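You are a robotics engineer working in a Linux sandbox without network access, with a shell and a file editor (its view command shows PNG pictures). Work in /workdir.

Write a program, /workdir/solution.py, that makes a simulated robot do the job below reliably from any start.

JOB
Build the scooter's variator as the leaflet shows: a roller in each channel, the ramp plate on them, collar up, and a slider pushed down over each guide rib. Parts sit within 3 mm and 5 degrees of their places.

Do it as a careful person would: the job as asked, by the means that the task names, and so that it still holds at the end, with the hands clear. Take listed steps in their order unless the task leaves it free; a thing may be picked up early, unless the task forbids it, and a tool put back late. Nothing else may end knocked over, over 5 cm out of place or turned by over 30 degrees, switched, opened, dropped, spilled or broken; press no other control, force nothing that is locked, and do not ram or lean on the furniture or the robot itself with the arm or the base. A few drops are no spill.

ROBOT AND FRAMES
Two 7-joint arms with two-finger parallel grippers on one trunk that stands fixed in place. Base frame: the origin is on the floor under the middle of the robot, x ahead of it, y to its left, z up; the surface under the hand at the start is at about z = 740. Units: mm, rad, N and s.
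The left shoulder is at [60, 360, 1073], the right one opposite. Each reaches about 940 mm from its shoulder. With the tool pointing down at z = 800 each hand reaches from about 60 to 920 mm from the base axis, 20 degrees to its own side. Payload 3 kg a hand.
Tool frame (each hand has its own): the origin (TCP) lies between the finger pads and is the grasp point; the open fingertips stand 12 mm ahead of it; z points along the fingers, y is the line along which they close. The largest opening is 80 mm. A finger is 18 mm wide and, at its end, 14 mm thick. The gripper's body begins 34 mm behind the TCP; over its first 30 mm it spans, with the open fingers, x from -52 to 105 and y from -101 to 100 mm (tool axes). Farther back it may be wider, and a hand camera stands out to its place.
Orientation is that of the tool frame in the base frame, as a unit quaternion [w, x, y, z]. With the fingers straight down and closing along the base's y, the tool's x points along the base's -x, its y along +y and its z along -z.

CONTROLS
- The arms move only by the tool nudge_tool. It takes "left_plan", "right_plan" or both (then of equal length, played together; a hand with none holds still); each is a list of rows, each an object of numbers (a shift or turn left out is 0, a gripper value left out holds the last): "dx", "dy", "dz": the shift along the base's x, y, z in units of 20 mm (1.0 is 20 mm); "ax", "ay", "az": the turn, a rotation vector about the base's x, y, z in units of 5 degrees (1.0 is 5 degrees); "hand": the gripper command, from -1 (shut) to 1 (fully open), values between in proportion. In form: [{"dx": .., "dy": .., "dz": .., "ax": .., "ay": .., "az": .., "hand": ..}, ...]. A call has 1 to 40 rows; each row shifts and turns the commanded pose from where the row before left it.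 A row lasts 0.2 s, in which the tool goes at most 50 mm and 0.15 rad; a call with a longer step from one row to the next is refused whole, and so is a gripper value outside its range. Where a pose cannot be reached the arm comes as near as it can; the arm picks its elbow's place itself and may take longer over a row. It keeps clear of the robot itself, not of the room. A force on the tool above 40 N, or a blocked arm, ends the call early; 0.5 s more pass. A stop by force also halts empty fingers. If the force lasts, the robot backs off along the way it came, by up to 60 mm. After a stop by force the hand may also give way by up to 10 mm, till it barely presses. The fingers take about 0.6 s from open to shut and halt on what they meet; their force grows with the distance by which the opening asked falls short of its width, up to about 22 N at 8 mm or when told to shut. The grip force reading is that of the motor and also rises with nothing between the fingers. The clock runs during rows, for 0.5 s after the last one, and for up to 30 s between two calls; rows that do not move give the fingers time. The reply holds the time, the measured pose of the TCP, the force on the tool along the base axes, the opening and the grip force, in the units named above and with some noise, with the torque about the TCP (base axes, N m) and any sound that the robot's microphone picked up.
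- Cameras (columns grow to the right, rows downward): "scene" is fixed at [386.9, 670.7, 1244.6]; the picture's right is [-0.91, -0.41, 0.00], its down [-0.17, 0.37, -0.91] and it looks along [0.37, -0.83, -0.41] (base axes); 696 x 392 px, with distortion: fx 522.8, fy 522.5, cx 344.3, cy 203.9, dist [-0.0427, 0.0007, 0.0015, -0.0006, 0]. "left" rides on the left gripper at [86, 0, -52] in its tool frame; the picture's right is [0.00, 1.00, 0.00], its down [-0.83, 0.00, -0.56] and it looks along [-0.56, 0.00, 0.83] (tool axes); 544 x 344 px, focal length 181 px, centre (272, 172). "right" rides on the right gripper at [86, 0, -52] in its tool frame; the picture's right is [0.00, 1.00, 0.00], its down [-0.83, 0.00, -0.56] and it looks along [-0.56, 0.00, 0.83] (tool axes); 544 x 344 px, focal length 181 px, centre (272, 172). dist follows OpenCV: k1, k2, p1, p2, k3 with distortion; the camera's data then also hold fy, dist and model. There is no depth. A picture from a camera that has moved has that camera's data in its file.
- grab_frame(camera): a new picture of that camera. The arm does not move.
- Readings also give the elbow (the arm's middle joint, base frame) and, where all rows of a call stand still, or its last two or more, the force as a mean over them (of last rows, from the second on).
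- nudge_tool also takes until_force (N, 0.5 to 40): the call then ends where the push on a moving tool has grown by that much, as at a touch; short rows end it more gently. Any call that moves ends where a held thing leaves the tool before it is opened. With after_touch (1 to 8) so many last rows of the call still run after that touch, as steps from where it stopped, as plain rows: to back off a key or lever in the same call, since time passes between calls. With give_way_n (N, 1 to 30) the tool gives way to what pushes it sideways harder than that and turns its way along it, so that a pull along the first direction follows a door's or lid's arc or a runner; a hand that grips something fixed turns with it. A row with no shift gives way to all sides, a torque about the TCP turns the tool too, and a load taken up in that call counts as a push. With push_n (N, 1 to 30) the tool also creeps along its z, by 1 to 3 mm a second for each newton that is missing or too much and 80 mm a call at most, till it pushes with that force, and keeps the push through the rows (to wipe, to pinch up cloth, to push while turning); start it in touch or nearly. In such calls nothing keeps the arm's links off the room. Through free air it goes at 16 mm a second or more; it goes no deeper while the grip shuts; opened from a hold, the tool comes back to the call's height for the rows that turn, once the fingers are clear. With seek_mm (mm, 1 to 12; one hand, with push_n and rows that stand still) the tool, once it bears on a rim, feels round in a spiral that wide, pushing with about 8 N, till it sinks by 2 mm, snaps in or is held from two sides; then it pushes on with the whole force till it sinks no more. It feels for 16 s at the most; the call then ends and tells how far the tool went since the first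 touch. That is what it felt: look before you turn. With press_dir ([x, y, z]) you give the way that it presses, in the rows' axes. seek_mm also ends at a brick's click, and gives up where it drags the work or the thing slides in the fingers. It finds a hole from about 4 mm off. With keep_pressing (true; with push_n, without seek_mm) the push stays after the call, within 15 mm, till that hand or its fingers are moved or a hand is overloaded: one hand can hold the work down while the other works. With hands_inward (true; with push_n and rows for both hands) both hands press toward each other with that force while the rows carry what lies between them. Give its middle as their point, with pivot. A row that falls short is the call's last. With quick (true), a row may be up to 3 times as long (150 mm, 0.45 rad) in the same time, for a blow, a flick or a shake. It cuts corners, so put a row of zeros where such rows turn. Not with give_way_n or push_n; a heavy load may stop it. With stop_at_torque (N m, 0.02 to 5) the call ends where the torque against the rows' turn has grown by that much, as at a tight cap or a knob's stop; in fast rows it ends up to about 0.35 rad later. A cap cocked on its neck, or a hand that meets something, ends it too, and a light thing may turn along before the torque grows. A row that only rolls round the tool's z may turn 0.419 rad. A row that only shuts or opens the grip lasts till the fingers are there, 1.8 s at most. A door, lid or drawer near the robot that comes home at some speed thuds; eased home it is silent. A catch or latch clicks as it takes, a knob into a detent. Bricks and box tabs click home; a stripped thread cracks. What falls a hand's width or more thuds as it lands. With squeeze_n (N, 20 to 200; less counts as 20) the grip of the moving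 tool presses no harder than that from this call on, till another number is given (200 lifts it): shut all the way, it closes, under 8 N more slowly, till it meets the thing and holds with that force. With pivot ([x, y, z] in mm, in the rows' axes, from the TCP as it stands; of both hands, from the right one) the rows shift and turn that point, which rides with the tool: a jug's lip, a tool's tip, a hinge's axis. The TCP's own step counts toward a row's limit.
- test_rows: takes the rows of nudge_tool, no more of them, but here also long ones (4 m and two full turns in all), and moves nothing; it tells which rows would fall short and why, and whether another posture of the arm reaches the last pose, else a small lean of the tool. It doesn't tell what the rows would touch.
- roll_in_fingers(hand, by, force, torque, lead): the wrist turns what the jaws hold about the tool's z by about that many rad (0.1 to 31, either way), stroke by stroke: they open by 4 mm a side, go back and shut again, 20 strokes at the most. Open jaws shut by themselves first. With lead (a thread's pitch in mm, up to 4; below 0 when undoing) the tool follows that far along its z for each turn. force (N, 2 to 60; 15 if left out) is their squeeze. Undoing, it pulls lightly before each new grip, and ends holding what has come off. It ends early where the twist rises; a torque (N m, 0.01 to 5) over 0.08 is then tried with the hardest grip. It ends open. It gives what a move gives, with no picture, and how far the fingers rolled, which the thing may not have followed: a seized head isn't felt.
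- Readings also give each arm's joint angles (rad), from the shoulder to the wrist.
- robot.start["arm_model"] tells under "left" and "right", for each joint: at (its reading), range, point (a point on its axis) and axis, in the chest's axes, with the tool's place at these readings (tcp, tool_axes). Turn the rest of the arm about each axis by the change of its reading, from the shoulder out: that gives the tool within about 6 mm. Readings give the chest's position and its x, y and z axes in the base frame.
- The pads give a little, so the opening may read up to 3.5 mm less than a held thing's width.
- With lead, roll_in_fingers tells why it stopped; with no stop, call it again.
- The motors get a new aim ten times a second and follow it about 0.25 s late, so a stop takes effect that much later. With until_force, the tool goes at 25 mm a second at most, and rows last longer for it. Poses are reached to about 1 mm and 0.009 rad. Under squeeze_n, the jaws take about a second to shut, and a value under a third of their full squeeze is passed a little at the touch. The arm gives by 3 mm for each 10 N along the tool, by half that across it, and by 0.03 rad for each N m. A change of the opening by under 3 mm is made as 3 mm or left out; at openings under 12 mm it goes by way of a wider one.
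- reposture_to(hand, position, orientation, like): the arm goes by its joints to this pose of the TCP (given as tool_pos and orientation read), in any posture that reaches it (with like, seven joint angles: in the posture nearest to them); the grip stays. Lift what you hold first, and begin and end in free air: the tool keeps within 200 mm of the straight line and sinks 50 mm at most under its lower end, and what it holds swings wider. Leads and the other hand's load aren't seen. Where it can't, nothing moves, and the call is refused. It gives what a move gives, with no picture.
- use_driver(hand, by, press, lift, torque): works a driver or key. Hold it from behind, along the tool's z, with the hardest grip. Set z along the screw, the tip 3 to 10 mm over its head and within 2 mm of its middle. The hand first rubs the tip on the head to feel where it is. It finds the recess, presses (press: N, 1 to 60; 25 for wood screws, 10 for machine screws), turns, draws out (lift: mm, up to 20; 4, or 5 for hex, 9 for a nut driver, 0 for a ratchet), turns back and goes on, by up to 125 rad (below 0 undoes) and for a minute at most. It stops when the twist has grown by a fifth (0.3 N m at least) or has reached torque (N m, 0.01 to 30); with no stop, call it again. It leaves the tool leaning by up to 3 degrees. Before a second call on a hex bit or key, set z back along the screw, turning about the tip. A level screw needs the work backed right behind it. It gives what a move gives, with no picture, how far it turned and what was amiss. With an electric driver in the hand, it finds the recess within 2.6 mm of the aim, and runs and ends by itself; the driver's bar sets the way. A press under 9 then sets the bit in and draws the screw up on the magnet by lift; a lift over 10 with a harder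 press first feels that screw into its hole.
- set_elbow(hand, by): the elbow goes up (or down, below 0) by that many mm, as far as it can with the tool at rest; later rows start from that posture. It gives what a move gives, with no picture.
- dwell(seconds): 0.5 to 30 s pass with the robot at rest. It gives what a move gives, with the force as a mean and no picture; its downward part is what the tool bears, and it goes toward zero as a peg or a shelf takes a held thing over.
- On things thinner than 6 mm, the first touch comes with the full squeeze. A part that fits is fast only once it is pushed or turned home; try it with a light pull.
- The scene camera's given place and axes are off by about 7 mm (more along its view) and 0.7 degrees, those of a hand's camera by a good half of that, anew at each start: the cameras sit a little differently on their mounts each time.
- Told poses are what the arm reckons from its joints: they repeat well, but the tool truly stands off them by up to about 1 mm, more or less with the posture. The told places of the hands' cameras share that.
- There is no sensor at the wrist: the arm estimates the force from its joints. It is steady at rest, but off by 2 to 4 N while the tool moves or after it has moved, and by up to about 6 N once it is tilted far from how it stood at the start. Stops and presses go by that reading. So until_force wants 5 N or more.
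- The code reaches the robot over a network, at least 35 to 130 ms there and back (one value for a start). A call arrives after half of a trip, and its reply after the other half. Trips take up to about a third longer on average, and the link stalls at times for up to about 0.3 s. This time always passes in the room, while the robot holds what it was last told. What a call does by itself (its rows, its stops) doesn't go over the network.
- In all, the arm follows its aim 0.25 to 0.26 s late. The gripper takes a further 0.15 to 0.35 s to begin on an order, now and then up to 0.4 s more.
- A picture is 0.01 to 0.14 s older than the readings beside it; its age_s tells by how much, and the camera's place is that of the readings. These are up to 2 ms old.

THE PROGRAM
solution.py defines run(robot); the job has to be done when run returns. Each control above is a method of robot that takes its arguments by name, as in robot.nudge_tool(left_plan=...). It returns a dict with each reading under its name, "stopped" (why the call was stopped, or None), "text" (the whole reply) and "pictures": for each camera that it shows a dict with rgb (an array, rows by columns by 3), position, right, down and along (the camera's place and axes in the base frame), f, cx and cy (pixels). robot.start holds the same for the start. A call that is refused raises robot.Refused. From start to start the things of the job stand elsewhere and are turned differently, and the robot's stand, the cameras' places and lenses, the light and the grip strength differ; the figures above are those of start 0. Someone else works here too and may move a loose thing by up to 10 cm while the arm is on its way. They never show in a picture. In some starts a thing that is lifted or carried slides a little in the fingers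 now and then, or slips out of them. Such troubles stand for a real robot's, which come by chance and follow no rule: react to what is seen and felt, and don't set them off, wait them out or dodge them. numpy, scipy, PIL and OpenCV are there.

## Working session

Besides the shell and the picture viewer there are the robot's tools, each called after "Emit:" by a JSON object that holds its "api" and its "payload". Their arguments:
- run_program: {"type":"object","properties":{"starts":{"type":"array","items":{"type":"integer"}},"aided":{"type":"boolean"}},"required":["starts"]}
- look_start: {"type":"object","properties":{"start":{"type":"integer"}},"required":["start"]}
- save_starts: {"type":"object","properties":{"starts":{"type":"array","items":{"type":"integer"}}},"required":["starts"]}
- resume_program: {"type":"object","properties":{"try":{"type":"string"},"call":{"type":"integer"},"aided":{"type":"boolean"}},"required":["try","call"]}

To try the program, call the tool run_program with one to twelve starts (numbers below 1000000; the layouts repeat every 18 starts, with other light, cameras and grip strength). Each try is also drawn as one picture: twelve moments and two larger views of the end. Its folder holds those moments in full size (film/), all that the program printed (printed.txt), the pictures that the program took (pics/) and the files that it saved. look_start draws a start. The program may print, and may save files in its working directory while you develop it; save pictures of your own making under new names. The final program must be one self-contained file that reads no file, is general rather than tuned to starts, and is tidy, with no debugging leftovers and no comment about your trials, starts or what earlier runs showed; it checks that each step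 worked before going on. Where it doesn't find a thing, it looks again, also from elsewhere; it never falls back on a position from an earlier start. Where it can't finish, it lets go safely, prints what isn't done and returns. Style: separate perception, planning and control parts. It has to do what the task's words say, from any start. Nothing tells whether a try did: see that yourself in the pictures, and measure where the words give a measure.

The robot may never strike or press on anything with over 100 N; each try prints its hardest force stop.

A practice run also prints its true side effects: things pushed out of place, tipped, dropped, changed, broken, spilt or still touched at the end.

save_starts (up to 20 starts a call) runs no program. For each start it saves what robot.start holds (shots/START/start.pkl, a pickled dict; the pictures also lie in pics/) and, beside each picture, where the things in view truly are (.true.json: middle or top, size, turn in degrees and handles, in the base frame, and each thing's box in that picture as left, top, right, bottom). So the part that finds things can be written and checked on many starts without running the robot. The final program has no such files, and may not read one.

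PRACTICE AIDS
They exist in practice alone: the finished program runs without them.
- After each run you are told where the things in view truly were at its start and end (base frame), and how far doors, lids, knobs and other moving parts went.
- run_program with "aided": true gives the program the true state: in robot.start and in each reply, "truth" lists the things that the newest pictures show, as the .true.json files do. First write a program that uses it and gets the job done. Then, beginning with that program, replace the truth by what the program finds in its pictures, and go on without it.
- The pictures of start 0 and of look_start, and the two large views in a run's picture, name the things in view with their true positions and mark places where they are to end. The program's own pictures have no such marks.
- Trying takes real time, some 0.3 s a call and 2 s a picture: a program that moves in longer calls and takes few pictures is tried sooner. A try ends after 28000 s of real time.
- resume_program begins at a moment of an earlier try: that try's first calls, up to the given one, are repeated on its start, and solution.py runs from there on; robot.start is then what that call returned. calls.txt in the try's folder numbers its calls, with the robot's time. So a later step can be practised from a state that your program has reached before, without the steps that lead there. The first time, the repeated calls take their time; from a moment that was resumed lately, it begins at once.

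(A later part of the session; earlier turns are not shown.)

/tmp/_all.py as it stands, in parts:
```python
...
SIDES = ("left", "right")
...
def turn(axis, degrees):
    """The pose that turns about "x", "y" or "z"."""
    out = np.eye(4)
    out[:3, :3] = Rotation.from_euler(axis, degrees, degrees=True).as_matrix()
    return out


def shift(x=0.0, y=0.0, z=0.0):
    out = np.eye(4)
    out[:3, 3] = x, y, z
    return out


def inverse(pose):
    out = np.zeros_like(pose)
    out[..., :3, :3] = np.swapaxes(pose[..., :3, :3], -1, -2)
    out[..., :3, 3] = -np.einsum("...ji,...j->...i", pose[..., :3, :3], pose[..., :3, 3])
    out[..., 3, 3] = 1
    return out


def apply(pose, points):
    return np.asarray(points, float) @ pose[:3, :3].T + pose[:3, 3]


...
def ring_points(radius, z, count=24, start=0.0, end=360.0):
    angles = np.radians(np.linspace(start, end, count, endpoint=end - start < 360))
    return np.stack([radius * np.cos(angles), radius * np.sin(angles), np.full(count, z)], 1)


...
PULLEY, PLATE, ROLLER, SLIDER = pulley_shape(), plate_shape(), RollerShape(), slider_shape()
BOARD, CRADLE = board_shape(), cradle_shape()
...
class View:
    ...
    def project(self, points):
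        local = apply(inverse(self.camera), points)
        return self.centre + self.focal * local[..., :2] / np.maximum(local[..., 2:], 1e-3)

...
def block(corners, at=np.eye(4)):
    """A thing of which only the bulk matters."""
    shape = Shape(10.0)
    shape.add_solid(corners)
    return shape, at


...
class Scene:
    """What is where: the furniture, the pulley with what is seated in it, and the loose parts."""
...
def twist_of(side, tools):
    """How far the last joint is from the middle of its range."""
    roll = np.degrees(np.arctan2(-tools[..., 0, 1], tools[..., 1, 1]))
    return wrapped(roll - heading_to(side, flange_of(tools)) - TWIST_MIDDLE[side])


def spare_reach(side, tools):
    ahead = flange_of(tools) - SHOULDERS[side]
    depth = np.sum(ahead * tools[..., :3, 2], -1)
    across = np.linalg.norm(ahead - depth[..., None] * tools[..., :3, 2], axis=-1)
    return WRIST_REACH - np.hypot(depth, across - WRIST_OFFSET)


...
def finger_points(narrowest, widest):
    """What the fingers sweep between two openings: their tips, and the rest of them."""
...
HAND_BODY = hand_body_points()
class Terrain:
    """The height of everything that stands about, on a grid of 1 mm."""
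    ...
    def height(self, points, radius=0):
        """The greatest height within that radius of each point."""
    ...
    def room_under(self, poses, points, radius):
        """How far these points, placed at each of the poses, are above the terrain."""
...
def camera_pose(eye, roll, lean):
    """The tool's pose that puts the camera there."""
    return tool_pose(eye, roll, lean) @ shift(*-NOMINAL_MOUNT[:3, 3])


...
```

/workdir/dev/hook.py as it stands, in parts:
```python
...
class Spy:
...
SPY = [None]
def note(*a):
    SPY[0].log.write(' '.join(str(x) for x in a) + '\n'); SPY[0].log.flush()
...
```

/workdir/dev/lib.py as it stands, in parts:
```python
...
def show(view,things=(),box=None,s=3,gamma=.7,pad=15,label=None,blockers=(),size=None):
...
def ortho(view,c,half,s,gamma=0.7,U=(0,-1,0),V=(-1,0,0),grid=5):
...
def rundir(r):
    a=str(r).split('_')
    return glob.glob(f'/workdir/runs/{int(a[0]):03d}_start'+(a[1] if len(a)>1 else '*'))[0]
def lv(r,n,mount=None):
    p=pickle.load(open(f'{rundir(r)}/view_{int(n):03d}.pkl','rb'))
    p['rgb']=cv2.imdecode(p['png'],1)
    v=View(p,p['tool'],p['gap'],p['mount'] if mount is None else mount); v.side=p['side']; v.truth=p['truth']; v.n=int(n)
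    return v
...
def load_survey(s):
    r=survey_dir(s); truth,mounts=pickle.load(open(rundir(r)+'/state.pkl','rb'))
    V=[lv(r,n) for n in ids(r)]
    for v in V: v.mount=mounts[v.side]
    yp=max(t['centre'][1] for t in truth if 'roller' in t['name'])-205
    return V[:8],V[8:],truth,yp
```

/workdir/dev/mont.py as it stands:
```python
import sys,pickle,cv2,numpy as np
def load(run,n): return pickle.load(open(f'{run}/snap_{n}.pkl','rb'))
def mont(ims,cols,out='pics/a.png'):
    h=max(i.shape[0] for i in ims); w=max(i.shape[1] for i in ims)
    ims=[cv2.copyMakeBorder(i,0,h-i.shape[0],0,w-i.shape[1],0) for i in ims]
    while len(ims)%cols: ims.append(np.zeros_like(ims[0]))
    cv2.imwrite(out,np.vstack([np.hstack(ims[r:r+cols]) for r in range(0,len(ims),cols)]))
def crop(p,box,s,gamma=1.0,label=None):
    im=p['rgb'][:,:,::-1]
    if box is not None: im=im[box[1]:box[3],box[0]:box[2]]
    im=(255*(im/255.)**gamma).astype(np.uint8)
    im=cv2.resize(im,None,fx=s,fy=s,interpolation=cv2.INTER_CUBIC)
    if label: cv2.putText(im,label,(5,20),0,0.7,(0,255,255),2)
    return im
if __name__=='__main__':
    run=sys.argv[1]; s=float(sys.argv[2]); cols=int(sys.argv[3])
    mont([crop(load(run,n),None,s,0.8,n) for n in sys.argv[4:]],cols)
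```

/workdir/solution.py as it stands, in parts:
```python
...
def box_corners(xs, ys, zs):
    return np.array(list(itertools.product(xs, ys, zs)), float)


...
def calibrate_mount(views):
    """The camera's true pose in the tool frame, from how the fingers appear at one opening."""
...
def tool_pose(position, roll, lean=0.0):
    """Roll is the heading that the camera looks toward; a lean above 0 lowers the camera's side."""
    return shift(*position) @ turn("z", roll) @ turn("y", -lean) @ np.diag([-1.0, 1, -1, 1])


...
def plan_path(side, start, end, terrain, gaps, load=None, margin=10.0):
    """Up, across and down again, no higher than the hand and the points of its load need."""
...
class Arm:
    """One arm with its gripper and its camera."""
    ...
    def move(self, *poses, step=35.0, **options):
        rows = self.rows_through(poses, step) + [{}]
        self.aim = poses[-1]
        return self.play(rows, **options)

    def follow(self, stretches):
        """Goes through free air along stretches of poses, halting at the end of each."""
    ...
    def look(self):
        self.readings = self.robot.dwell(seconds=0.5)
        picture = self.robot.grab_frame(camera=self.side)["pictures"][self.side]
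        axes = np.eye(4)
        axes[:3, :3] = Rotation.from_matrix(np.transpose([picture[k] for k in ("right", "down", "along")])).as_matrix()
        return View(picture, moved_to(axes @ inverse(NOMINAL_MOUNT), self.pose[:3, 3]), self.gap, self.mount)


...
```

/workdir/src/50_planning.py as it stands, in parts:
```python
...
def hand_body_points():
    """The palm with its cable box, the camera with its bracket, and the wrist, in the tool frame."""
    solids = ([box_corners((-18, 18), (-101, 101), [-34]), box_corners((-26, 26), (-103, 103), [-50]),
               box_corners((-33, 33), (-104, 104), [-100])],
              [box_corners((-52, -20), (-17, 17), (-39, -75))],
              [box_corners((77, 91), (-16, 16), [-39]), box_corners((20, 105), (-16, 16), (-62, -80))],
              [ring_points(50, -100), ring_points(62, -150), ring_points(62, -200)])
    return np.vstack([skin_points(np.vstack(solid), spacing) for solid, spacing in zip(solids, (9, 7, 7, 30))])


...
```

```bash
cd /workdir/dev; cat > t13.py <<'EOF'
from lib import *
for s,p in ((11,(860,-20)),(16,(869,42))):
    V,C,truth,yp=load_survey(s); sc=Scene(V)
    ter=Terrain([(PULLEY,sc.pulley)]+[(CRADLE,shift(x,yp+y,768)@turn('z',90)) for x in (719,799) for y in (95,150,205)],sc.ground)
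    Q=[(az,le,sp,off) for az in range(-90,91,10) for le in range(10,70,5) for sp in range(0,360,10) for off in (-47,0,47)]
    T=np.array([shift(*p,754+10)@turn('z',az)@turn('y',-le)@turn('z',sp)@np.diag([-1.,1,-1,1])@shift(0,off,-12) for az,le,sp,off in Q]); Q=np.array(Q)
    for side in SIDES:
      for off in (0,1):
        ok=(spare_reach(side,T)>0)&((Q[:,3]!=0)==off); idx=np.nonzero(ok)[0]
        c=ter.room_under(T[idx],HAND_BODY,2); tilt=np.degrees(np.arcsin(np.abs(T[idx,2,1])))
        fr=ter.room_under(T[idx],np.vstack(finger_points(80,80) if off else finger_points(0,0)),0)
        print(s,side,'offset' if off else 'centred')
        for j in np.argsort(-np.minimum(c,fr+3))[:7]:
            i=idx[j]; pts=apply(T[i],HAND_BODY); k=np.argmin(pts[:,2]-ter.height(pts,2))
            print('     az %d lean %d spin %d off %d'%tuple(Q[i]),'tilt %.0f'%tilt[j],'spare %.0f room %.0f fing %.0f twist %.0f'%(spare_reach(side,T[i]),c[j],fr[j],twist_of(side,T[i])),HAND_BODY[k].round(),pts[k].round())
EOF
python t13.py
```

```text
11 left centred
     az -50 lean 35 spin 210 off 0 tilt 17 spare 1 room -5 fing 3 twist -138 [-18.  40. -34.] [812. -30. 804.]
     az -50 lean 40 spin 210 off 0 tilt 19 spare 7 room -8 fing 2 twist -140 [-52.  17. -39.] [790.   0. 780.]
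     az -50 lean 35 spin 20 off 0 tilt 11 spare 1 room -8 fing 4 twist 33 [ 14. -35. -34.] [813. -23. 801.]
     az -50 lean 35 spin 200 off 0 tilt 11 spare 1 room -10 fing 4 twist -147 [-18.  40. -34.] [808. -25. 800.]
     az -50 lean 35 spin 110 off 0 tilt 33 spare 1 room -10 fing 1 twist 130 [-18. 101. -34.] [776.  52. 744.]
     az -50 lean 35 spin 290 off 0 tilt 33 spare 1 room -10 fing 1 twist -50 [  18. -101.  -34.] [776.  52. 744.]
     az -30 lean 30 spin 260 off 0 tilt 29 spare 0 room -10 fing 3 twist -62 [-31. -12. -39.] [810. -25. 799.]
11 left offset
     az -80 lean 50 spin 220 off 47 tilt 29 spare 6 room -0 fing 3 twist -169 [-20.  17. -39.] [795.  -9. 817.]
     az -80 lean 50 spin 40 off -47 tilt 29 spare 6 room -0 fing 3 twist 11 [ 21. -26. -41.] [788. -12. 821.]
     az -10 lean 20 spin 200 off -47 tilt 7 spare 2 room 12 fing -3 twist -102 [-27.  47. -58.] [811. -21. 821.]
     az -50 lean 45 spin 240 off 47 tilt 38 spare 4 room -0 fing 4 twist -111 [-41. -17. -60.] [792. -17. 819.]
     az -40 lean 45 spin 240 off 47 tilt 38 spare 2 room -1 fing 4 twist -100 [ -23. -102.  -43.] [803.  38. 761.]
     az -80 lean 45 spin 40 off -47 tilt 27 spare 2 room -2 fing 4 twist 15 [ 23. -17. -43.] [794.  -9. 820.]
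     az -80 lean 55 spin 40 off -47 tilt 32 spare 9 room -3 fing 2 twist 8 [ 18. 101. -34.] [878.  50. 751.]
11 right centred
     az 0 lean 25 spin 220 off 0 tilt 16 spare 1 room -13 fing 5 twist 147 [-31. -12. -39.] [810. -31. 797.]
     az 60 lean 30 spin 110 off 0 tilt 28 spare 1 room -13 fing 3 twist 110 [-34.  12. -39.] [813. -46. 797.]
     az 10 lean 25 spin 190 off 0 tilt 4 spare 5 room -13 fing 7 twist 130 [-31. -12. -39.] [808. -23. 796.]
     az 0 lean 25 spin 210 off 0 tilt 12 spare 1 room -13 fing 5 twist 137 [-31. -12. -39.] [808. -25. 796.]
     az 20 lean 25 spin 180 off 0 tilt 0 spare 7 room -13 fing 8 twist 132 [-34.   2. -39.] [812. -40. 796.]
     az 10 lean 25 spin 200 off 0 tilt 8 spare 5 room -14 fing 6 twist 139 [-41.  12. -39.] [813. -54. 796.]
     az 40 lean 25 spin 150 off 0 tilt 12 spare 4 room -14 fing 5 twist 126 [-34.  12. -39.] [815. -50. 795.]
11 right offset
     az 80 lean 45 spin 120 off -47 tilt 38 spare 2 room 2 fing 4 twist 148 [-52.  17. -39.] [795. -45. 800.]
     az -30 lean 25 spin 210 off 47 tilt 12 spare 0 room 2 fing 7 twist 107 [-22.  -5. -39.] [819. -51. 811.]
     az -30 lean 35 spin 230 off 47 tilt 26 spare 1 room 0 fing 5 twist 122 [-31. -12. -39.] [816. -48. 810.]
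     az 80 lean 40 spin 130 off -47 tilt 29 spare 4 room -2 fing 4 twist 155 [-52.  17. -39.] [795. -50. 796.]
     az -30 lean 30 spin 220 off 47 tilt 19 spare 1 room -2 fing 6 twist 115 [-31. -12. -39.] [813. -47. 807.]
     az 70 lean 45 spin 110 off -47 tilt 42 spare 5 room -2 fing 4 twist 125 [-27.  47. -58.] [817. -64. 807.]
     az -30 lean 30 spin 210 off 47 tilt 14 spare 8 room -2 fing 6 twist 105 [-20. -17. -39.] [818. -37. 807.]
16 left centred
     az -40 lean 25 spin 250 off 0 tilt 23 spare 3 room -10 fing 3 twist -88 [-38. -12. -39.] [815.  46. 800.]
     az -50 lean 30 spin 260 off 0 tilt 29 spare 7 room -11 fing 2 twist -89 [-38. -12. -39.] [815.  51. 799.]
     az -60 lean 35 spin 270 off 0 tilt 35 spare 6 room -11 fing 1 twist -89 [-38. -12. -39.] [816.  57. 799.]
     az -60 lean 35 spin 90 off 0 tilt 35 spare 6 room -13 fing 1 twist 91 [ 82.  16. -54.] [772.  45. 809.]
     az -40 lean 25 spin 240 off 0 tilt 21 spare 3 room -13 fing 3 twist -98 [-38. -12. -39.] [814.  52. 798.]
     az -30 lean 25 spin 230 off 0 tilt 19 spare 6 room -13 fing 3 twist -97 [-41.  -5. -39.] [813.  42. 798.]
     az -70 lean 45 spin 210 off 0 tilt 21 spare 3 room -14 fing 1 twist -170 [-52.  17. -39.] [810.  86. 774.]
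16 left offset
     az -20 lean 20 spin 190 off -47 tilt 3 spare 2 room 5 fing 1 twist -127 [-52.  17. -39.] [810.  85. 793.]
     az -60 lean 40 spin 250 off 47 tilt 37 spare 4 room 4 fing 3 twist -113 [-45. -12. -39.] [812.  32. 814.]
     az -70 lean 40 spin 240 off 47 tilt 34 spare 4 room 2 fing 3 twist -135 [-31. -12. -39.] [820.  47. 812.]
     az -60 lean 45 spin 260 off 47 tilt 44 spare 5 room 2 fing 3 twist -103 [ -18. -101.  -34.] [826. 100. 757.]
     az -60 lean 35 spin 240 off 47 tilt 30 spare 2 room 2 fing 4 twist -122 [-38. -12. -39.] [815.  34. 812.]
     az -70 lean 45 spin 250 off 47 tilt 42 spare 4 room 2 fing 3 twist -127 [ -18. -101.  -34.] [846. 111. 756.]
     az -60 lean 45 spin 250 off 47 tilt 42 spare 11 room 2 fing 3 twist -116 [ -18. -101.  -34.] [834. 106. 756.]
16 right centred
     az 40 lean 50 spin 180 off 0 tilt 0 spare 0 room -33 fing -3 twist 152 [-27. -77. -58.] [765.  55. 788.]
     az 40 lean 50 spin 0 off 0 tilt 0 spare 0 room -37 fing -3 twist -28 [ 26.  67. -50.] [777.  52. 784.]
     az 40 lean 50 spin 110 off 0 tilt 46 spare 0 room -38 fing -3 twist 91 [-18. 101. -34.] [804. -36. 716.]
     az 40 lean 55 spin 180 off 0 tilt 0 spare 1 room -39 fing -6 twist 152 [-27. -69. -58.] [769.  48. 782.]
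     az 40 lean 50 spin 100 off 0 tilt 49 spare 0 room -40 fing -2 twist 77 [-18. 101. -34.] [791. -23. 715.]
     az 40 lean 50 spin 280 off 0 tilt 49 spare 0 room -40 fing -2 twist -103 [  18. -101.  -34.] [791. -23. 715.]
     az 50 lean 60 spin 170 off 0 tilt 9 spare 0 room -41 fing 1 twist 159 [-27. -34. -58.] [794.  12. 781.]
16 right offset
     az 20 lean 35 spin 350 off -47 tilt 6 spare 0 room -13 fing -4 twist -57 [ 22.  58. -43.] [819.  40. 797.]
     az 20 lean 35 spin 170 off 47 tilt 6 spare 0 room -14 fing -4 twist 123 [-21. -62. -41.] [820.  43. 797.]
     az 50 lean 55 spin 130 off -47 tilt 39 spare 2 room -14 fing 1 twist 127 [-52.  17. -39.] [793.  43. 785.]
     az 10 lean 35 spin 0 off -47 tilt 0 spare 1 room -14 fing 6 twist -61 [ 22.  58. -43.] [818.  44. 796.]
     az 10 lean 35 spin 180 off 47 tilt 0 spare 1 room -15 fing 6 twist 119 [-21. -88. -41.] [815.  74. 795.]
     az 30 lean 40 spin 160 off 47 tilt 13 spare 1 room -16 fing -17 twist 127 [-21. -62. -41.] [819.  37. 795.]
     az 50 lean 60 spin 120 off -47 tilt 49 spare 2 room -16 fing 1 twist 121 [-18. 101. -34.] [834. -17. 739.]
```

```bash
cd /workdir; for r in 002 003 004 005 006 007; do echo $r $(ls runs/${r}_start0 | tr '\n' ' ' | cut -c1-400); done; cat dev/e5.py dev/e6.py | head -50
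```

```text
002 calls.txt film film.png pics printed.txt snap_a.pkl snap_l1.pkl snap_l2.pkl snap_l3.pkl snap_p1.pkl snap_p2.pkl snap_p3.pkl snap_p4.pkl snap_p5.pkl snap_q1.pkl snap_q2.pkl snap_q3.pkl snap_r1.pkl snap_s1.pkl snap_s2.pkl snap_s3.pkl snap_s4.pkl solution.py
003 calls.txt film film.png pics printed.txt snap_p1.pkl snap_p10.pkl snap_p2.pkl snap_p3.pkl snap_p4.pkl snap_p5.pkl snap_p6.pkl snap_p7.pkl snap_p8.pkl snap_p9.pkl snap_s0.pkl snap_s1.pkl snap_s2.pkl snap_s3.pkl snap_s4.pkl snap_t0.pkl snap_t1.pkl snap_t2.pkl snap_t3.pkl snap_t4.pkl solution.py
004 calls.txt film film.png pics printed.txt snap_p0.pkl snap_p1.pkl snap_p10.pkl snap_p11.pkl snap_p12.pkl snap_p13.pkl snap_p2.pkl snap_p3.pkl snap_p4.pkl snap_p5.pkl snap_p6.pkl snap_p7.pkl snap_p8.pkl snap_p9.pkl snap_q0.pkl snap_q1.pkl snap_q2.pkl snap_q3.pkl snap_q4.pkl snap_q5.pkl snap_q6.pkl snap_q7.pkl solution.py
005 calls.txt film film.png pics printed.txt snap_a.pkl snap_b.pkl snap_g0.pkl snap_g20.pkl snap_g40.pkl snap_g8.pkl snap_g80.pkl snap_x.pkl snap_y.pkl solution.py
006 calls.txt film film.png pics printed.txt solution.py
007 calls.txt film film.png pics printed.txt solution.py
def run(robot):
    d = Dev(robot)
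    rng=np.random.default_rng(0)
    h='left'
    d.go('right',[450,-330,1050],DOWN)
    def rel(steps,still=2):
        rows=[dict(dx=s[0]/20,dy=s[1]/20,dz=s[2]/20) for s in steps]+[{}]*still
        d.last=robot.nudge_tool(left_plan=rows)
    for k in range(8):
        p=np.array([740+rng.uniform(-30,10),rng.uniform(-20,100),850]); R=ori(0,0,0)
        R=Rz(rng.uniform(-100,60))@DOWN
        d.last=robot.nudge_tool(left_plan=d.rows(h,p+[0,0,50],R)+d.rows(h,p,R,step=15)+[{}]*2)
        def err(): 
            q,Q=d.pose(h); return np.round(q-p,1).tolist()
        out=[err()]
        if k%2==0:
            pts=[np.array([a*np.cos(i*np.pi*0.75),a*np.sin(i*np.pi*.75),0]) for i,a in enumerate((2,1.8,1.6,1.4,1.2,1,.8,.6,.4,.2,0))]
            rel(np.diff([np.zeros(3)]+pts,axis=0)); out.append(('dith',err()))
        tot=np.zeros(3)
        for i in range(4):
            e=-np.array(err()); tot+=e; rel([e]); out.append(err())
        d.last=robot.dwell(seconds=2); out.append(('dw',err()))
        rel([[0,0,-2]]*4); p[2]-=8; out.append(('dn',err()))
        rel([[0,0,-2]]*4); p[2]-=8; out.append(('dn',err()))
        d.cmd[h]=(p+tot,R)
        print(out,np.round(np.degrees(Rot.from_matrix(d.pose(h)[1]@R.T).as_rotvec()),2))
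    print(d.last['text'])
def run(robot):
    d = Dev(robot)
    h='left'
    d.go('right',[450,-330,1050],DOWN)
    def rel(steps,still=1):
        rows=[dict(dx=s[0]/20,dy=s[1]/20,dz=s[2]/20) for s in steps]+[{}]*still
        d.last=robot.nudge_tool(left_plan=rows)
    p=np.array([740.,0,850]); R=DOWN
    d.go(h,p,R)
    for ax,n,st in ((1,12,.25),(1,12,-.25),(0,10,.25),(2,8,-.5),(1,8,.02)):
        for i in range(n):
            e=np.zeros(3); e[ax]=st; rel([e]); p=p+e
            print(np.round(p-[740,0,850],2),np.round(d.pose(h)[0]-[740,0,850],1),d.last['left_joint angles'])
```

```bash
cd /workdir; cat > dev/e9.py <<'EOF'
def run(robot):
    robot=SPY[0]=Spy(robot)
    L,R=Arm(robot,'left'),Arm(robot,'right')
    ter=Terrain([block(box_corners((545,1200),(-700,700),(700,830)))])
    def go(a,T): a.follow(plan_path(a.side,a.aim,T,ter,[80]))
    V=[R.look()]
    go(R,tool_pose((560,-200,1000),0)); V.append(R.look())
    go(R,tool_pose((620,-250,950),40)); V.append(R.look())
    R.mount,s=calibrate_mount(V); note(s)
    out={}
    go(L,tool_pose((600,130,960),0))
    go(R,camera_pose((600,-120,1000),90,45))
    for roll,y in ((0,130),(-45,110),(-90,70),(-135,110),(-180,130)):
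        go(L,tool_pose((600,130,960),roll)); L.move(tool_pose((600,y,960),roll))
        v=R.look(); out[SPY[0].n]=L.pose
        L.move(tool_pose((600,y,1010),roll))
        v=R.look(); out[SPY[0].n]=L.pose
        L.move(tool_pose((600,130,960),roll))
    pickle.dump(out,open('state.pkl','wb'))
EOF
cat src/[0-7]*.py dev/hook.py dev/e9.py > solution.py
```

```text
(no output)
```

Emit:
{"api": "run_program", "payload": {"starts": [11], "aided": true}}

```text
start 11: the program ran to its end; ended at 57 s after 50 calls; force stops 0; side effects: none; picture: runs/013_start11/film.png
truly, at the start (base frame, mm): roller weight middle [799.0, 155.0, 768.0], turned -90.0 degrees; roller weight middle [799.0, 100.0, 768.0], turned -90.0 degrees; roller weight middle [799.0, 45.0, 768.0], turned -90.0 degrees; roller weight middle [719.0, 155.0, 768.0], turned -90.0 degrees; roller weight middle [719.0, 100.0, 768.0], turned -90.0 degrees; roller weight middle [719.0, 45.0, 768.0], turned -90.0 degrees; ramp plate middle [804.0, -215.0, 771.0], turned -50.0 degrees; guide slider middle [628.0, -40.0, 762.0], turned 155.0 degrees; guide slider middle [860.0, -20.0, 762.0], turned -97.0 degrees; guide slider middle [639.0, -173.0, 762.0], turned -102.0 degrees; variator pulley middle [769.0, -50.0, 799.0], turned -90.0 degrees; variator board middle [744.0, -50.0, 780.0], turned -90.0 degrees
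truly, at the end (base frame, mm): roller weight middle [799.0, 155.0, 768.0], turned -90.0 degrees; roller weight middle [799.0, 100.0, 768.0], turned -90.0 degrees; roller weight middle [799.0, 45.0, 768.0], turned -90.0 degrees; roller weight middle [719.0, 155.0, 768.0], turned -90.0 degrees; roller weight middle [719.0, 100.0, 768.0], turned -90.0 degrees; roller weight middle [719.0, 45.0, 768.0], turned -90.0 degrees; ramp plate middle [804.0, -215.0, 771.0], turned -50.0 degrees; guide slider middle [628.0, -40.0, 762.0], turned 155.0 degrees; guide slider middle [860.0, -20.0, 762.0], turned -97.0 degrees; guide slider middle [639.0, -173.0, 762.0], turned -102.0 degrees; variator pulley middle [769.0, -50.0, 799.0], turned -90.0 degrees; variator board middle [744.0, -50.0, 780.0], turned -90.0 degrees
```

```bash
cd /workdir/dev; python - <<'EOF'
from lib import *
out=pickle.load(open(rundir(13)+'/state.pkl','rb')); ims=[]
for n,T in list(out.items())[::2]+list(out.items())[1::4][:1]:
    v=lv(13,n); box=np.array([122,0,422,260]); s=1.8
    im=show(v,[],box,s,gamma=.8,label=n)
    ims.append(im.copy())
    for a in v.project(apply(T,HAND_BODY)): cv2.circle(im,tuple(((a-box[:2])*s).astype(int)),1,(0,0,255),-1)
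mont(ims,3,'../pics/a.png')
EOF
```

```text
(no output)
```

View /workdir/pics/a.png

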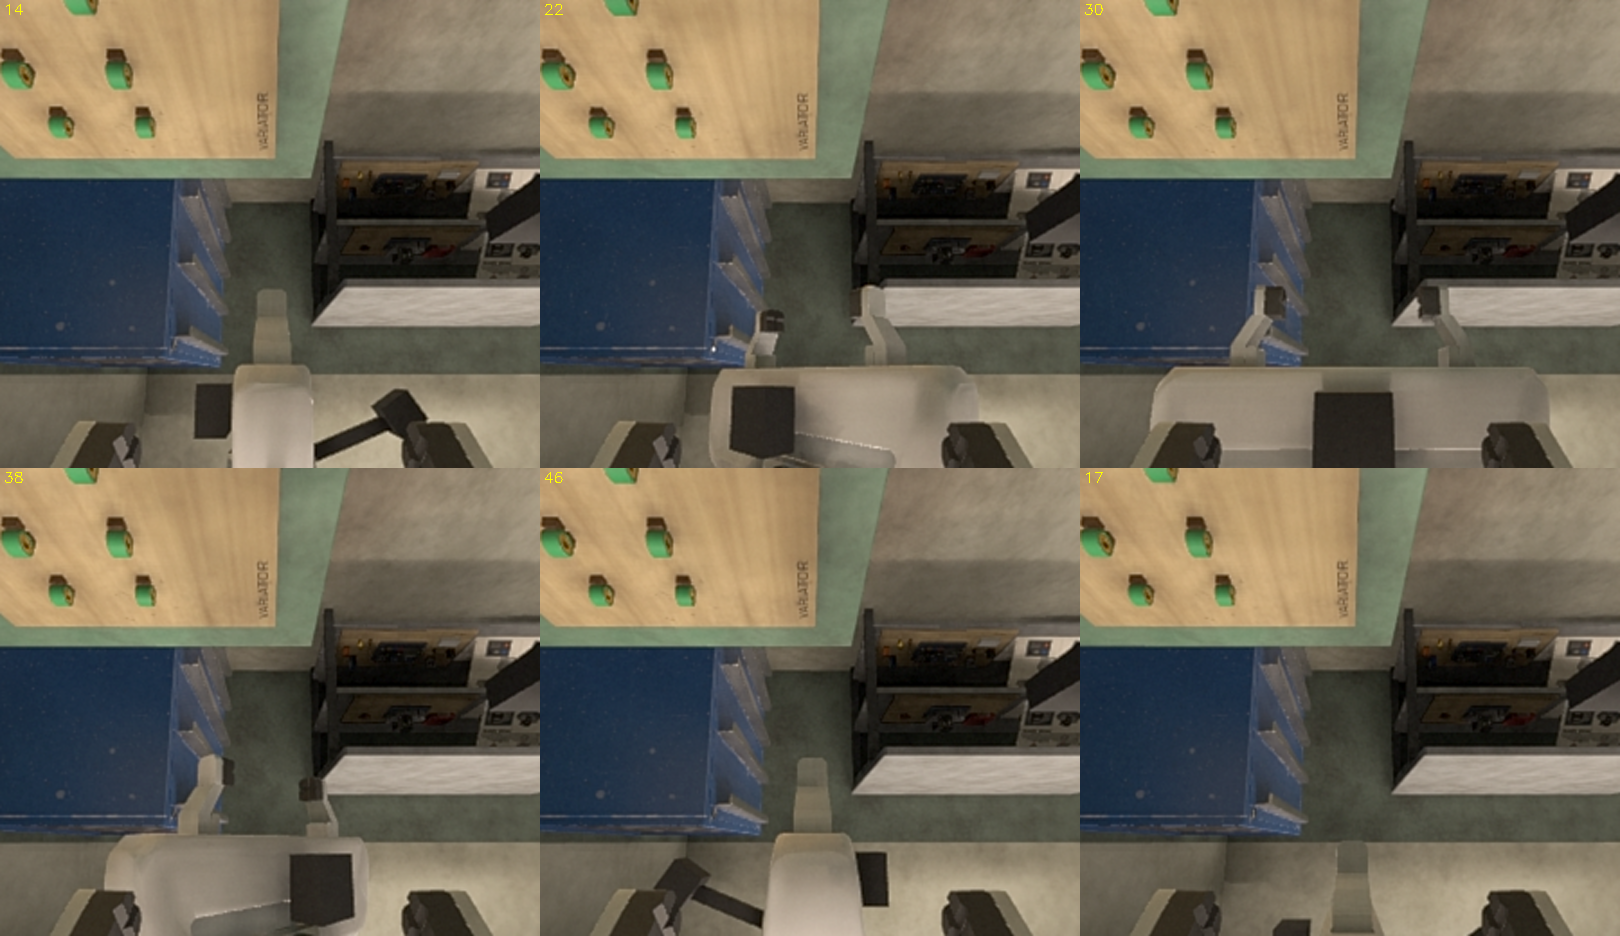

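```bash
cd /workdir/dev; python - <<'EOF'
from lib import *
out=pickle.load(open(rundir(13)+'/state.pkl','rb')); ims=[]
def o(n,c,U,half=60,s=6.5):
    T=out[n]; v=lv(13,n)
    im=ortho(v,apply(T,c),half,s,.7,T[:3,:3]@U,T[:3,2],10); cv2.putText(im,f'{n} c={c} eye={apply(inverse(T),v.eye).round()}',(2,14),0,.5,(255,255,0),1); return im
ims=[o(14,(-10,-17,-40),[1,0,0]),o(14,(-10,-98,-40),[1,0,0]),o(30,(-52,0,-40),[0,1,0]),o(30,(-18,60,-40),[0,1,0])]
mont(ims,2,'../pics/a.png')
EOF
```

```text
(no output)
```

View /workdir/pics/a.png

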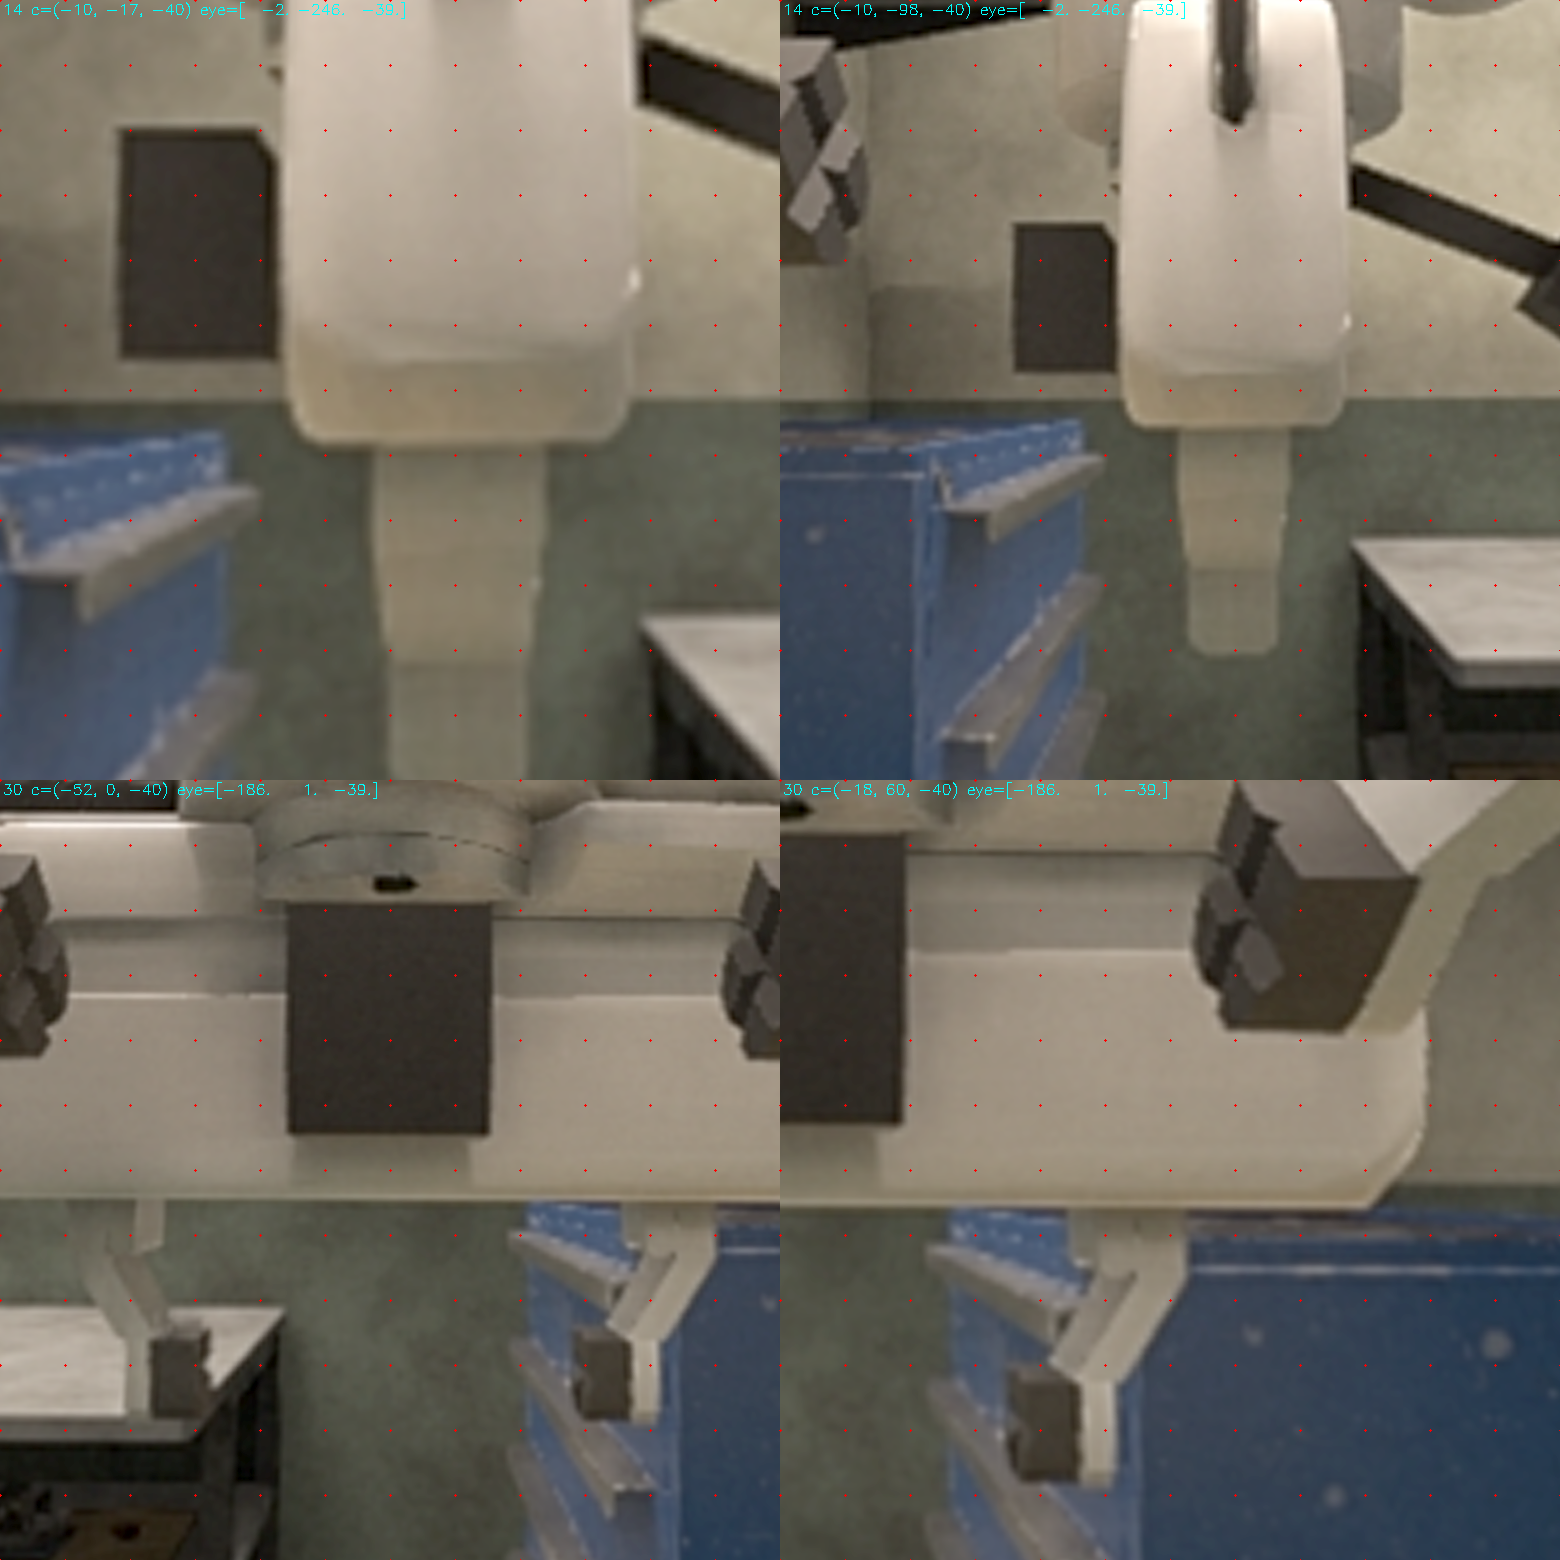

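```bash
cd /workdir; python - <<'EOF'
p='src/50_planning.py'; s=open(p).read()
old=s[s.index('    solids = ([box_corners((-18, 18)'):s.index('              [box_corners((77, 91)')]
new='''    solids = ([box_corners((-17, 17), (-93, 93), [-34]), box_corners((-20, 20), (-102, 102), (-44, -100)),
               ring_points(33, -80)],
              [box_corners((-52, -20), (-16, 16), (-45, -80))],
'''
s=s.replace(old,new).replace("zip(solids, (9, 7, 7, 30))","zip(solids, (7, 6, 7, 30))"); open(p,'w').write(s)
EOF
cd dev; python - <<'EOF'
from lib import *
print(len(HAND_BODY))
out=pickle.load(open(rundir(13)+'/state.pkl','rb')); ims=[]
def o(n,c,U,half=60,s=6.5):
    T=out[n]; v=lv(13,n)
    im=ortho(v,apply(T,c),half,s,.7,T[:3,:3]@U,T[:3,2],10); cv2.putText(im,f'{n} c={c} eye={apply(inverse(T),v.eye).round()}',(2,14),0,.5,(255,255,0),1); return im
mont([o(14,(60,-10,-60),[1,0,0]),o(46,(60,10,-60),[1,0,0])],2,'../pics/a.png')
EOF
python t13.py
```

```text
1622
11 left centred
     az -50 lean 35 spin 210 off 0 tilt 17 spare 1 room -5 fing 3 twist -138 [-17.  38. -34.] [814. -29. 804.]
     az -40 lean 35 spin 280 off 0 tilt 34 spare 6 room -6 fing 2 twist -50 [ 17. -93. -34.] [781.  47. 747.]
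     az -50 lean 35 spin 110 off 0 tilt 33 spare 1 room -6 fing 1 twist 130 [-17.  79. -34.] [792.  43. 756.]
     az -50 lean 35 spin 290 off 0 tilt 33 spare 1 room -7 fing 1 twist -50 [ 17. -81. -35.] [791.  45. 755.]
     az -30 lean 30 spin 260 off 0 tilt 29 spare 0 room -7 fing 3 twist -62 [-32. -16. -45.] [805. -21. 803.]
     az -40 lean 35 spin 100 off 0 tilt 34 spare 6 room -7 fing 2 twist 130 [-17.  79. -34.] [791.  42. 755.]
     az -50 lean 40 spin 210 off 0 tilt 19 spare 7 room -7 fing 2 twist -140 [-17.  38. -34.] [811. -26. 802.]
11 left offset
     az -50 lean 45 spin 240 off 47 tilt 38 spare 4 room 2 fing 4 twist -111 [-40. -16. -65.] [790. -14. 823.]
     az -80 lean 45 spin 40 off -47 tilt 27 spare 2 room 2 fing 4 twist 15 [ 21. -19. -45.] [793. -10. 823.]
     az -40 lean 45 spin 240 off 47 tilt 38 spare 2 room 1 fing 4 twist -100 [ -20. -102.  -44.] [805.  39. 763.]
     az -10 lean 20 spin 200 off -47 tilt 7 spare 2 room 16 fing -3 twist -102 [-25.  64. -59.] [815. -37. 825.]
     az -80 lean 45 spin 220 off 47 tilt 27 spare 2 room -0 fing 4 twist -165 [-22.  16. -45.] [794.  -8. 821.]
     az -10 lean 25 spin 10 off 47 tilt 4 spare 7 room -0 fing 1 twist 68 [ 21. -74. -45.] [817. -43. 809.]
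     az -80 lean 50 spin 220 off 47 tilt 29 spare 6 room -1 fing 3 twist -169 [-18.  24. -37.] [792. -14. 820.]
11 right centred
     az 30 lean 25 spin 160 off 0 tilt 8 spare 6 room -7 fing 6 twist 125 [-28.  16. -45.] [817. -51. 802.]
     az 10 lean 25 spin 200 off 0 tilt 8 spare 5 room -7 fing 6 twist 139 [-40.  16. -45.] [813. -58. 802.]
     az 20 lean 25 spin 180 off 0 tilt 0 spare 7 room -8 fing 8 twist 132 [-34.  16. -45.] [814. -54. 801.]
     az 10 lean 25 spin 190 off 0 tilt 4 spare 5 room -8 fing 7 twist 130 [-32. -16. -45.] [804. -20. 801.]
     az 60 lean 30 spin 110 off 0 tilt 28 spare 1 room -8 fing 3 twist 110 [-28.  16. -45.] [817. -53. 801.]
     az 20 lean 25 spin 170 off 0 tilt 4 spare 7 room -8 fing 7 twist 123 [-38. -16. -45.] [800. -18. 801.]
     az 0 lean 25 spin 210 off 0 tilt 12 spare 1 room -9 fing 5 twist 137 [-32. -16. -45.] [804. -22. 801.]
11 right offset
     az 80 lean 45 spin 120 off -47 tilt 38 spare 2 room 4 fing 4 twist 148 [-28.  16. -45.] [815. -44. 813.]
     az -30 lean 30 spin 220 off 47 tilt 19 spare 1 room 4 fing 6 twist 115 [-26. -16. -45.] [815. -41. 813.]
     az -30 lean 25 spin 210 off 47 tilt 12 spare 0 room 3 fing 7 twist 107 [-26. -16. -45.] [814. -39. 813.]
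     az -30 lean 35 spin 230 off 47 tilt 26 spare 1 room 3 fing 5 twist 122 [-32. -16. -45.] [812. -43. 813.]
     az 70 lean 40 spin 120 off -47 tilt 34 spare 6 room 2 fing 4 twist 134 [-46.  -8. -45.] [791. -14. 823.]
     az 80 lean 40 spin 130 off -47 tilt 29 spare 4 room 2 fing 4 twist 155 [-28.  16. -45.] [814. -45. 811.]
     az -20 lean 30 spin 220 off 47 tilt 19 spare 5 room 2 fing 6 twist 126 [-32. -16. -45.] [814. -51. 811.]
16 left centred
     az -40 lean 25 spin 240 off 0 tilt 21 spare 3 room -7 fing 3 twist -98 [-32. -16. -45.] [817.  60. 803.]
     az -50 lean 30 spin 260 off 0 tilt 29 spare 7 room -8 fing 2 twist -89 [-32. -16. -45.] [817.  60. 803.]
     az -40 lean 25 spin 250 off 0 tilt 23 spare 3 room -8 fing 3 twist -88 [-24. -49. -56.] [805.  88. 802.]
     az -30 lean 25 spin 230 off 0 tilt 19 spare 6 room -8 fing 3 twist -97 [-32. -16. -45.] [815.  57. 802.]
     az -20 lean 25 spin 220 off 0 tilt 16 spare 7 room -9 fing 3 twist -96 [-32. -16. -45.] [814.  53. 801.]
     az -30 lean 25 spin 220 off 0 tilt 16 spare 6 room -9 fing 3 twist -107 [-32. -16. -45.] [817.  63. 801.]
     az -20 lean 25 spin 210 off 0 tilt 12 spare 7 room -10 fing 4 twist -106 [-32. -16. -45.] [815.  59. 801.]
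16 left offset
     az -60 lean 40 spin 250 off 47 tilt 37 spare 4 room 8 fing 3 twist -113 [-38. -16. -45.] [817.  40. 818.]
     az -60 lean 45 spin 260 off 47 tilt 44 spare 5 room 8 fing 3 twist -103 [-17. -93. -34.] [828.  95. 762.]
     az -70 lean 45 spin 250 off 47 tilt 42 spare 4 room 5 fing 3 twist -127 [-38. -16. -45.] [816.  53. 816.]
     az -60 lean 45 spin 250 off 47 tilt 42 spare 11 room 5 fing 3 twist -116 [-38. -16. -45.] [814.  44. 816.]
     az -60 lean 35 spin 240 off 47 tilt 30 spare 2 room 5 fing 4 twist -122 [-38. -16. -45.] [814.  41. 815.]
     az -60 lean 40 spin 240 off 47 tilt 34 spare 10 room 4 fing 3 twist -124 [-32. -16. -45.] [817.  45. 815.]
     az -50 lean 40 spin 250 off 47 tilt 37 spare 7 room 3 fing 3 twist -102 [-26. -54. -66.] [812.  75. 814.]
16 right centred
     az 40 lean 50 spin 180 off 0 tilt 0 spare 0 room -31 fing -3 twist 152 [-25. -64. -59.] [774.  45. 791.]
     az 40 lean 50 spin 110 off 0 tilt 46 spare 0 room -33 fing -3 twist 91 [-20. 102. -44.] [796. -40. 721.]
     az 40 lean 50 spin 100 off 0 tilt 49 spare 0 room -34 fing -2 twist 77 [-20. 102. -44.] [784. -27. 720.]
     az 40 lean 50 spin 0 off 0 tilt 0 spare 0 room -36 fing -3 twist -28 [ 63.  16. -45.] [795.   0. 752.]
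     az 40 lean 55 spin 180 off 0 tilt 0 spare 1 room -37 fing -6 twist 152 [-25. -64. -59.] [772.  44. 784.]
     az 30 lean 50 spin 120 off 0 tilt 42 spare 1 room -38 fing -3 twist 91 [-28.  29. -66.] [791.   8. 784.]
     az 30 lean 50 spin 130 off 0 tilt 36 spare 1 room -38 fing -2 twist 102 [-38.  16. -62.] [790.  18. 784.]
16 right offset
     az 50 lean 55 spin 130 off -47 tilt 39 spare 2 room -8 fing 1 twist 127 [-52.   4. -45.] [787.  49. 796.]
     az 20 lean 35 spin 170 off 47 tilt 6 spare 0 room -11 fing -4 twist 123 [-19. -81. -40.] [819.  63. 799.]
     az 20 lean 35 spin 350 off -47 tilt 6 spare 0 room -11 fing -4 twist -57 [ 19.  83. -39.] [819.  65. 799.]
     az 20 lean 35 spin 160 off 47 tilt 11 spare 5 room -12 fing -14 twist 114 [-52. -14. -45.] [796.   2. 776.]
     az 50 lean 60 spin 120 off -47 tilt 49 spare 2 room -13 fing 1 twist 121 [-29.  29. -73.] [795.   8. 808.]
     az 30 lean 40 spin 160 off 47 tilt 13 spare 1 room -13 fing -17 twist 127 [-18. -74. -38.] [820.  50. 797.]
     az 10 lean 35 spin 180 off 47 tilt 0 spare 1 room -14 fing 6 twist 119 [-20. -78. -41.] [818.  65. 796.]
```

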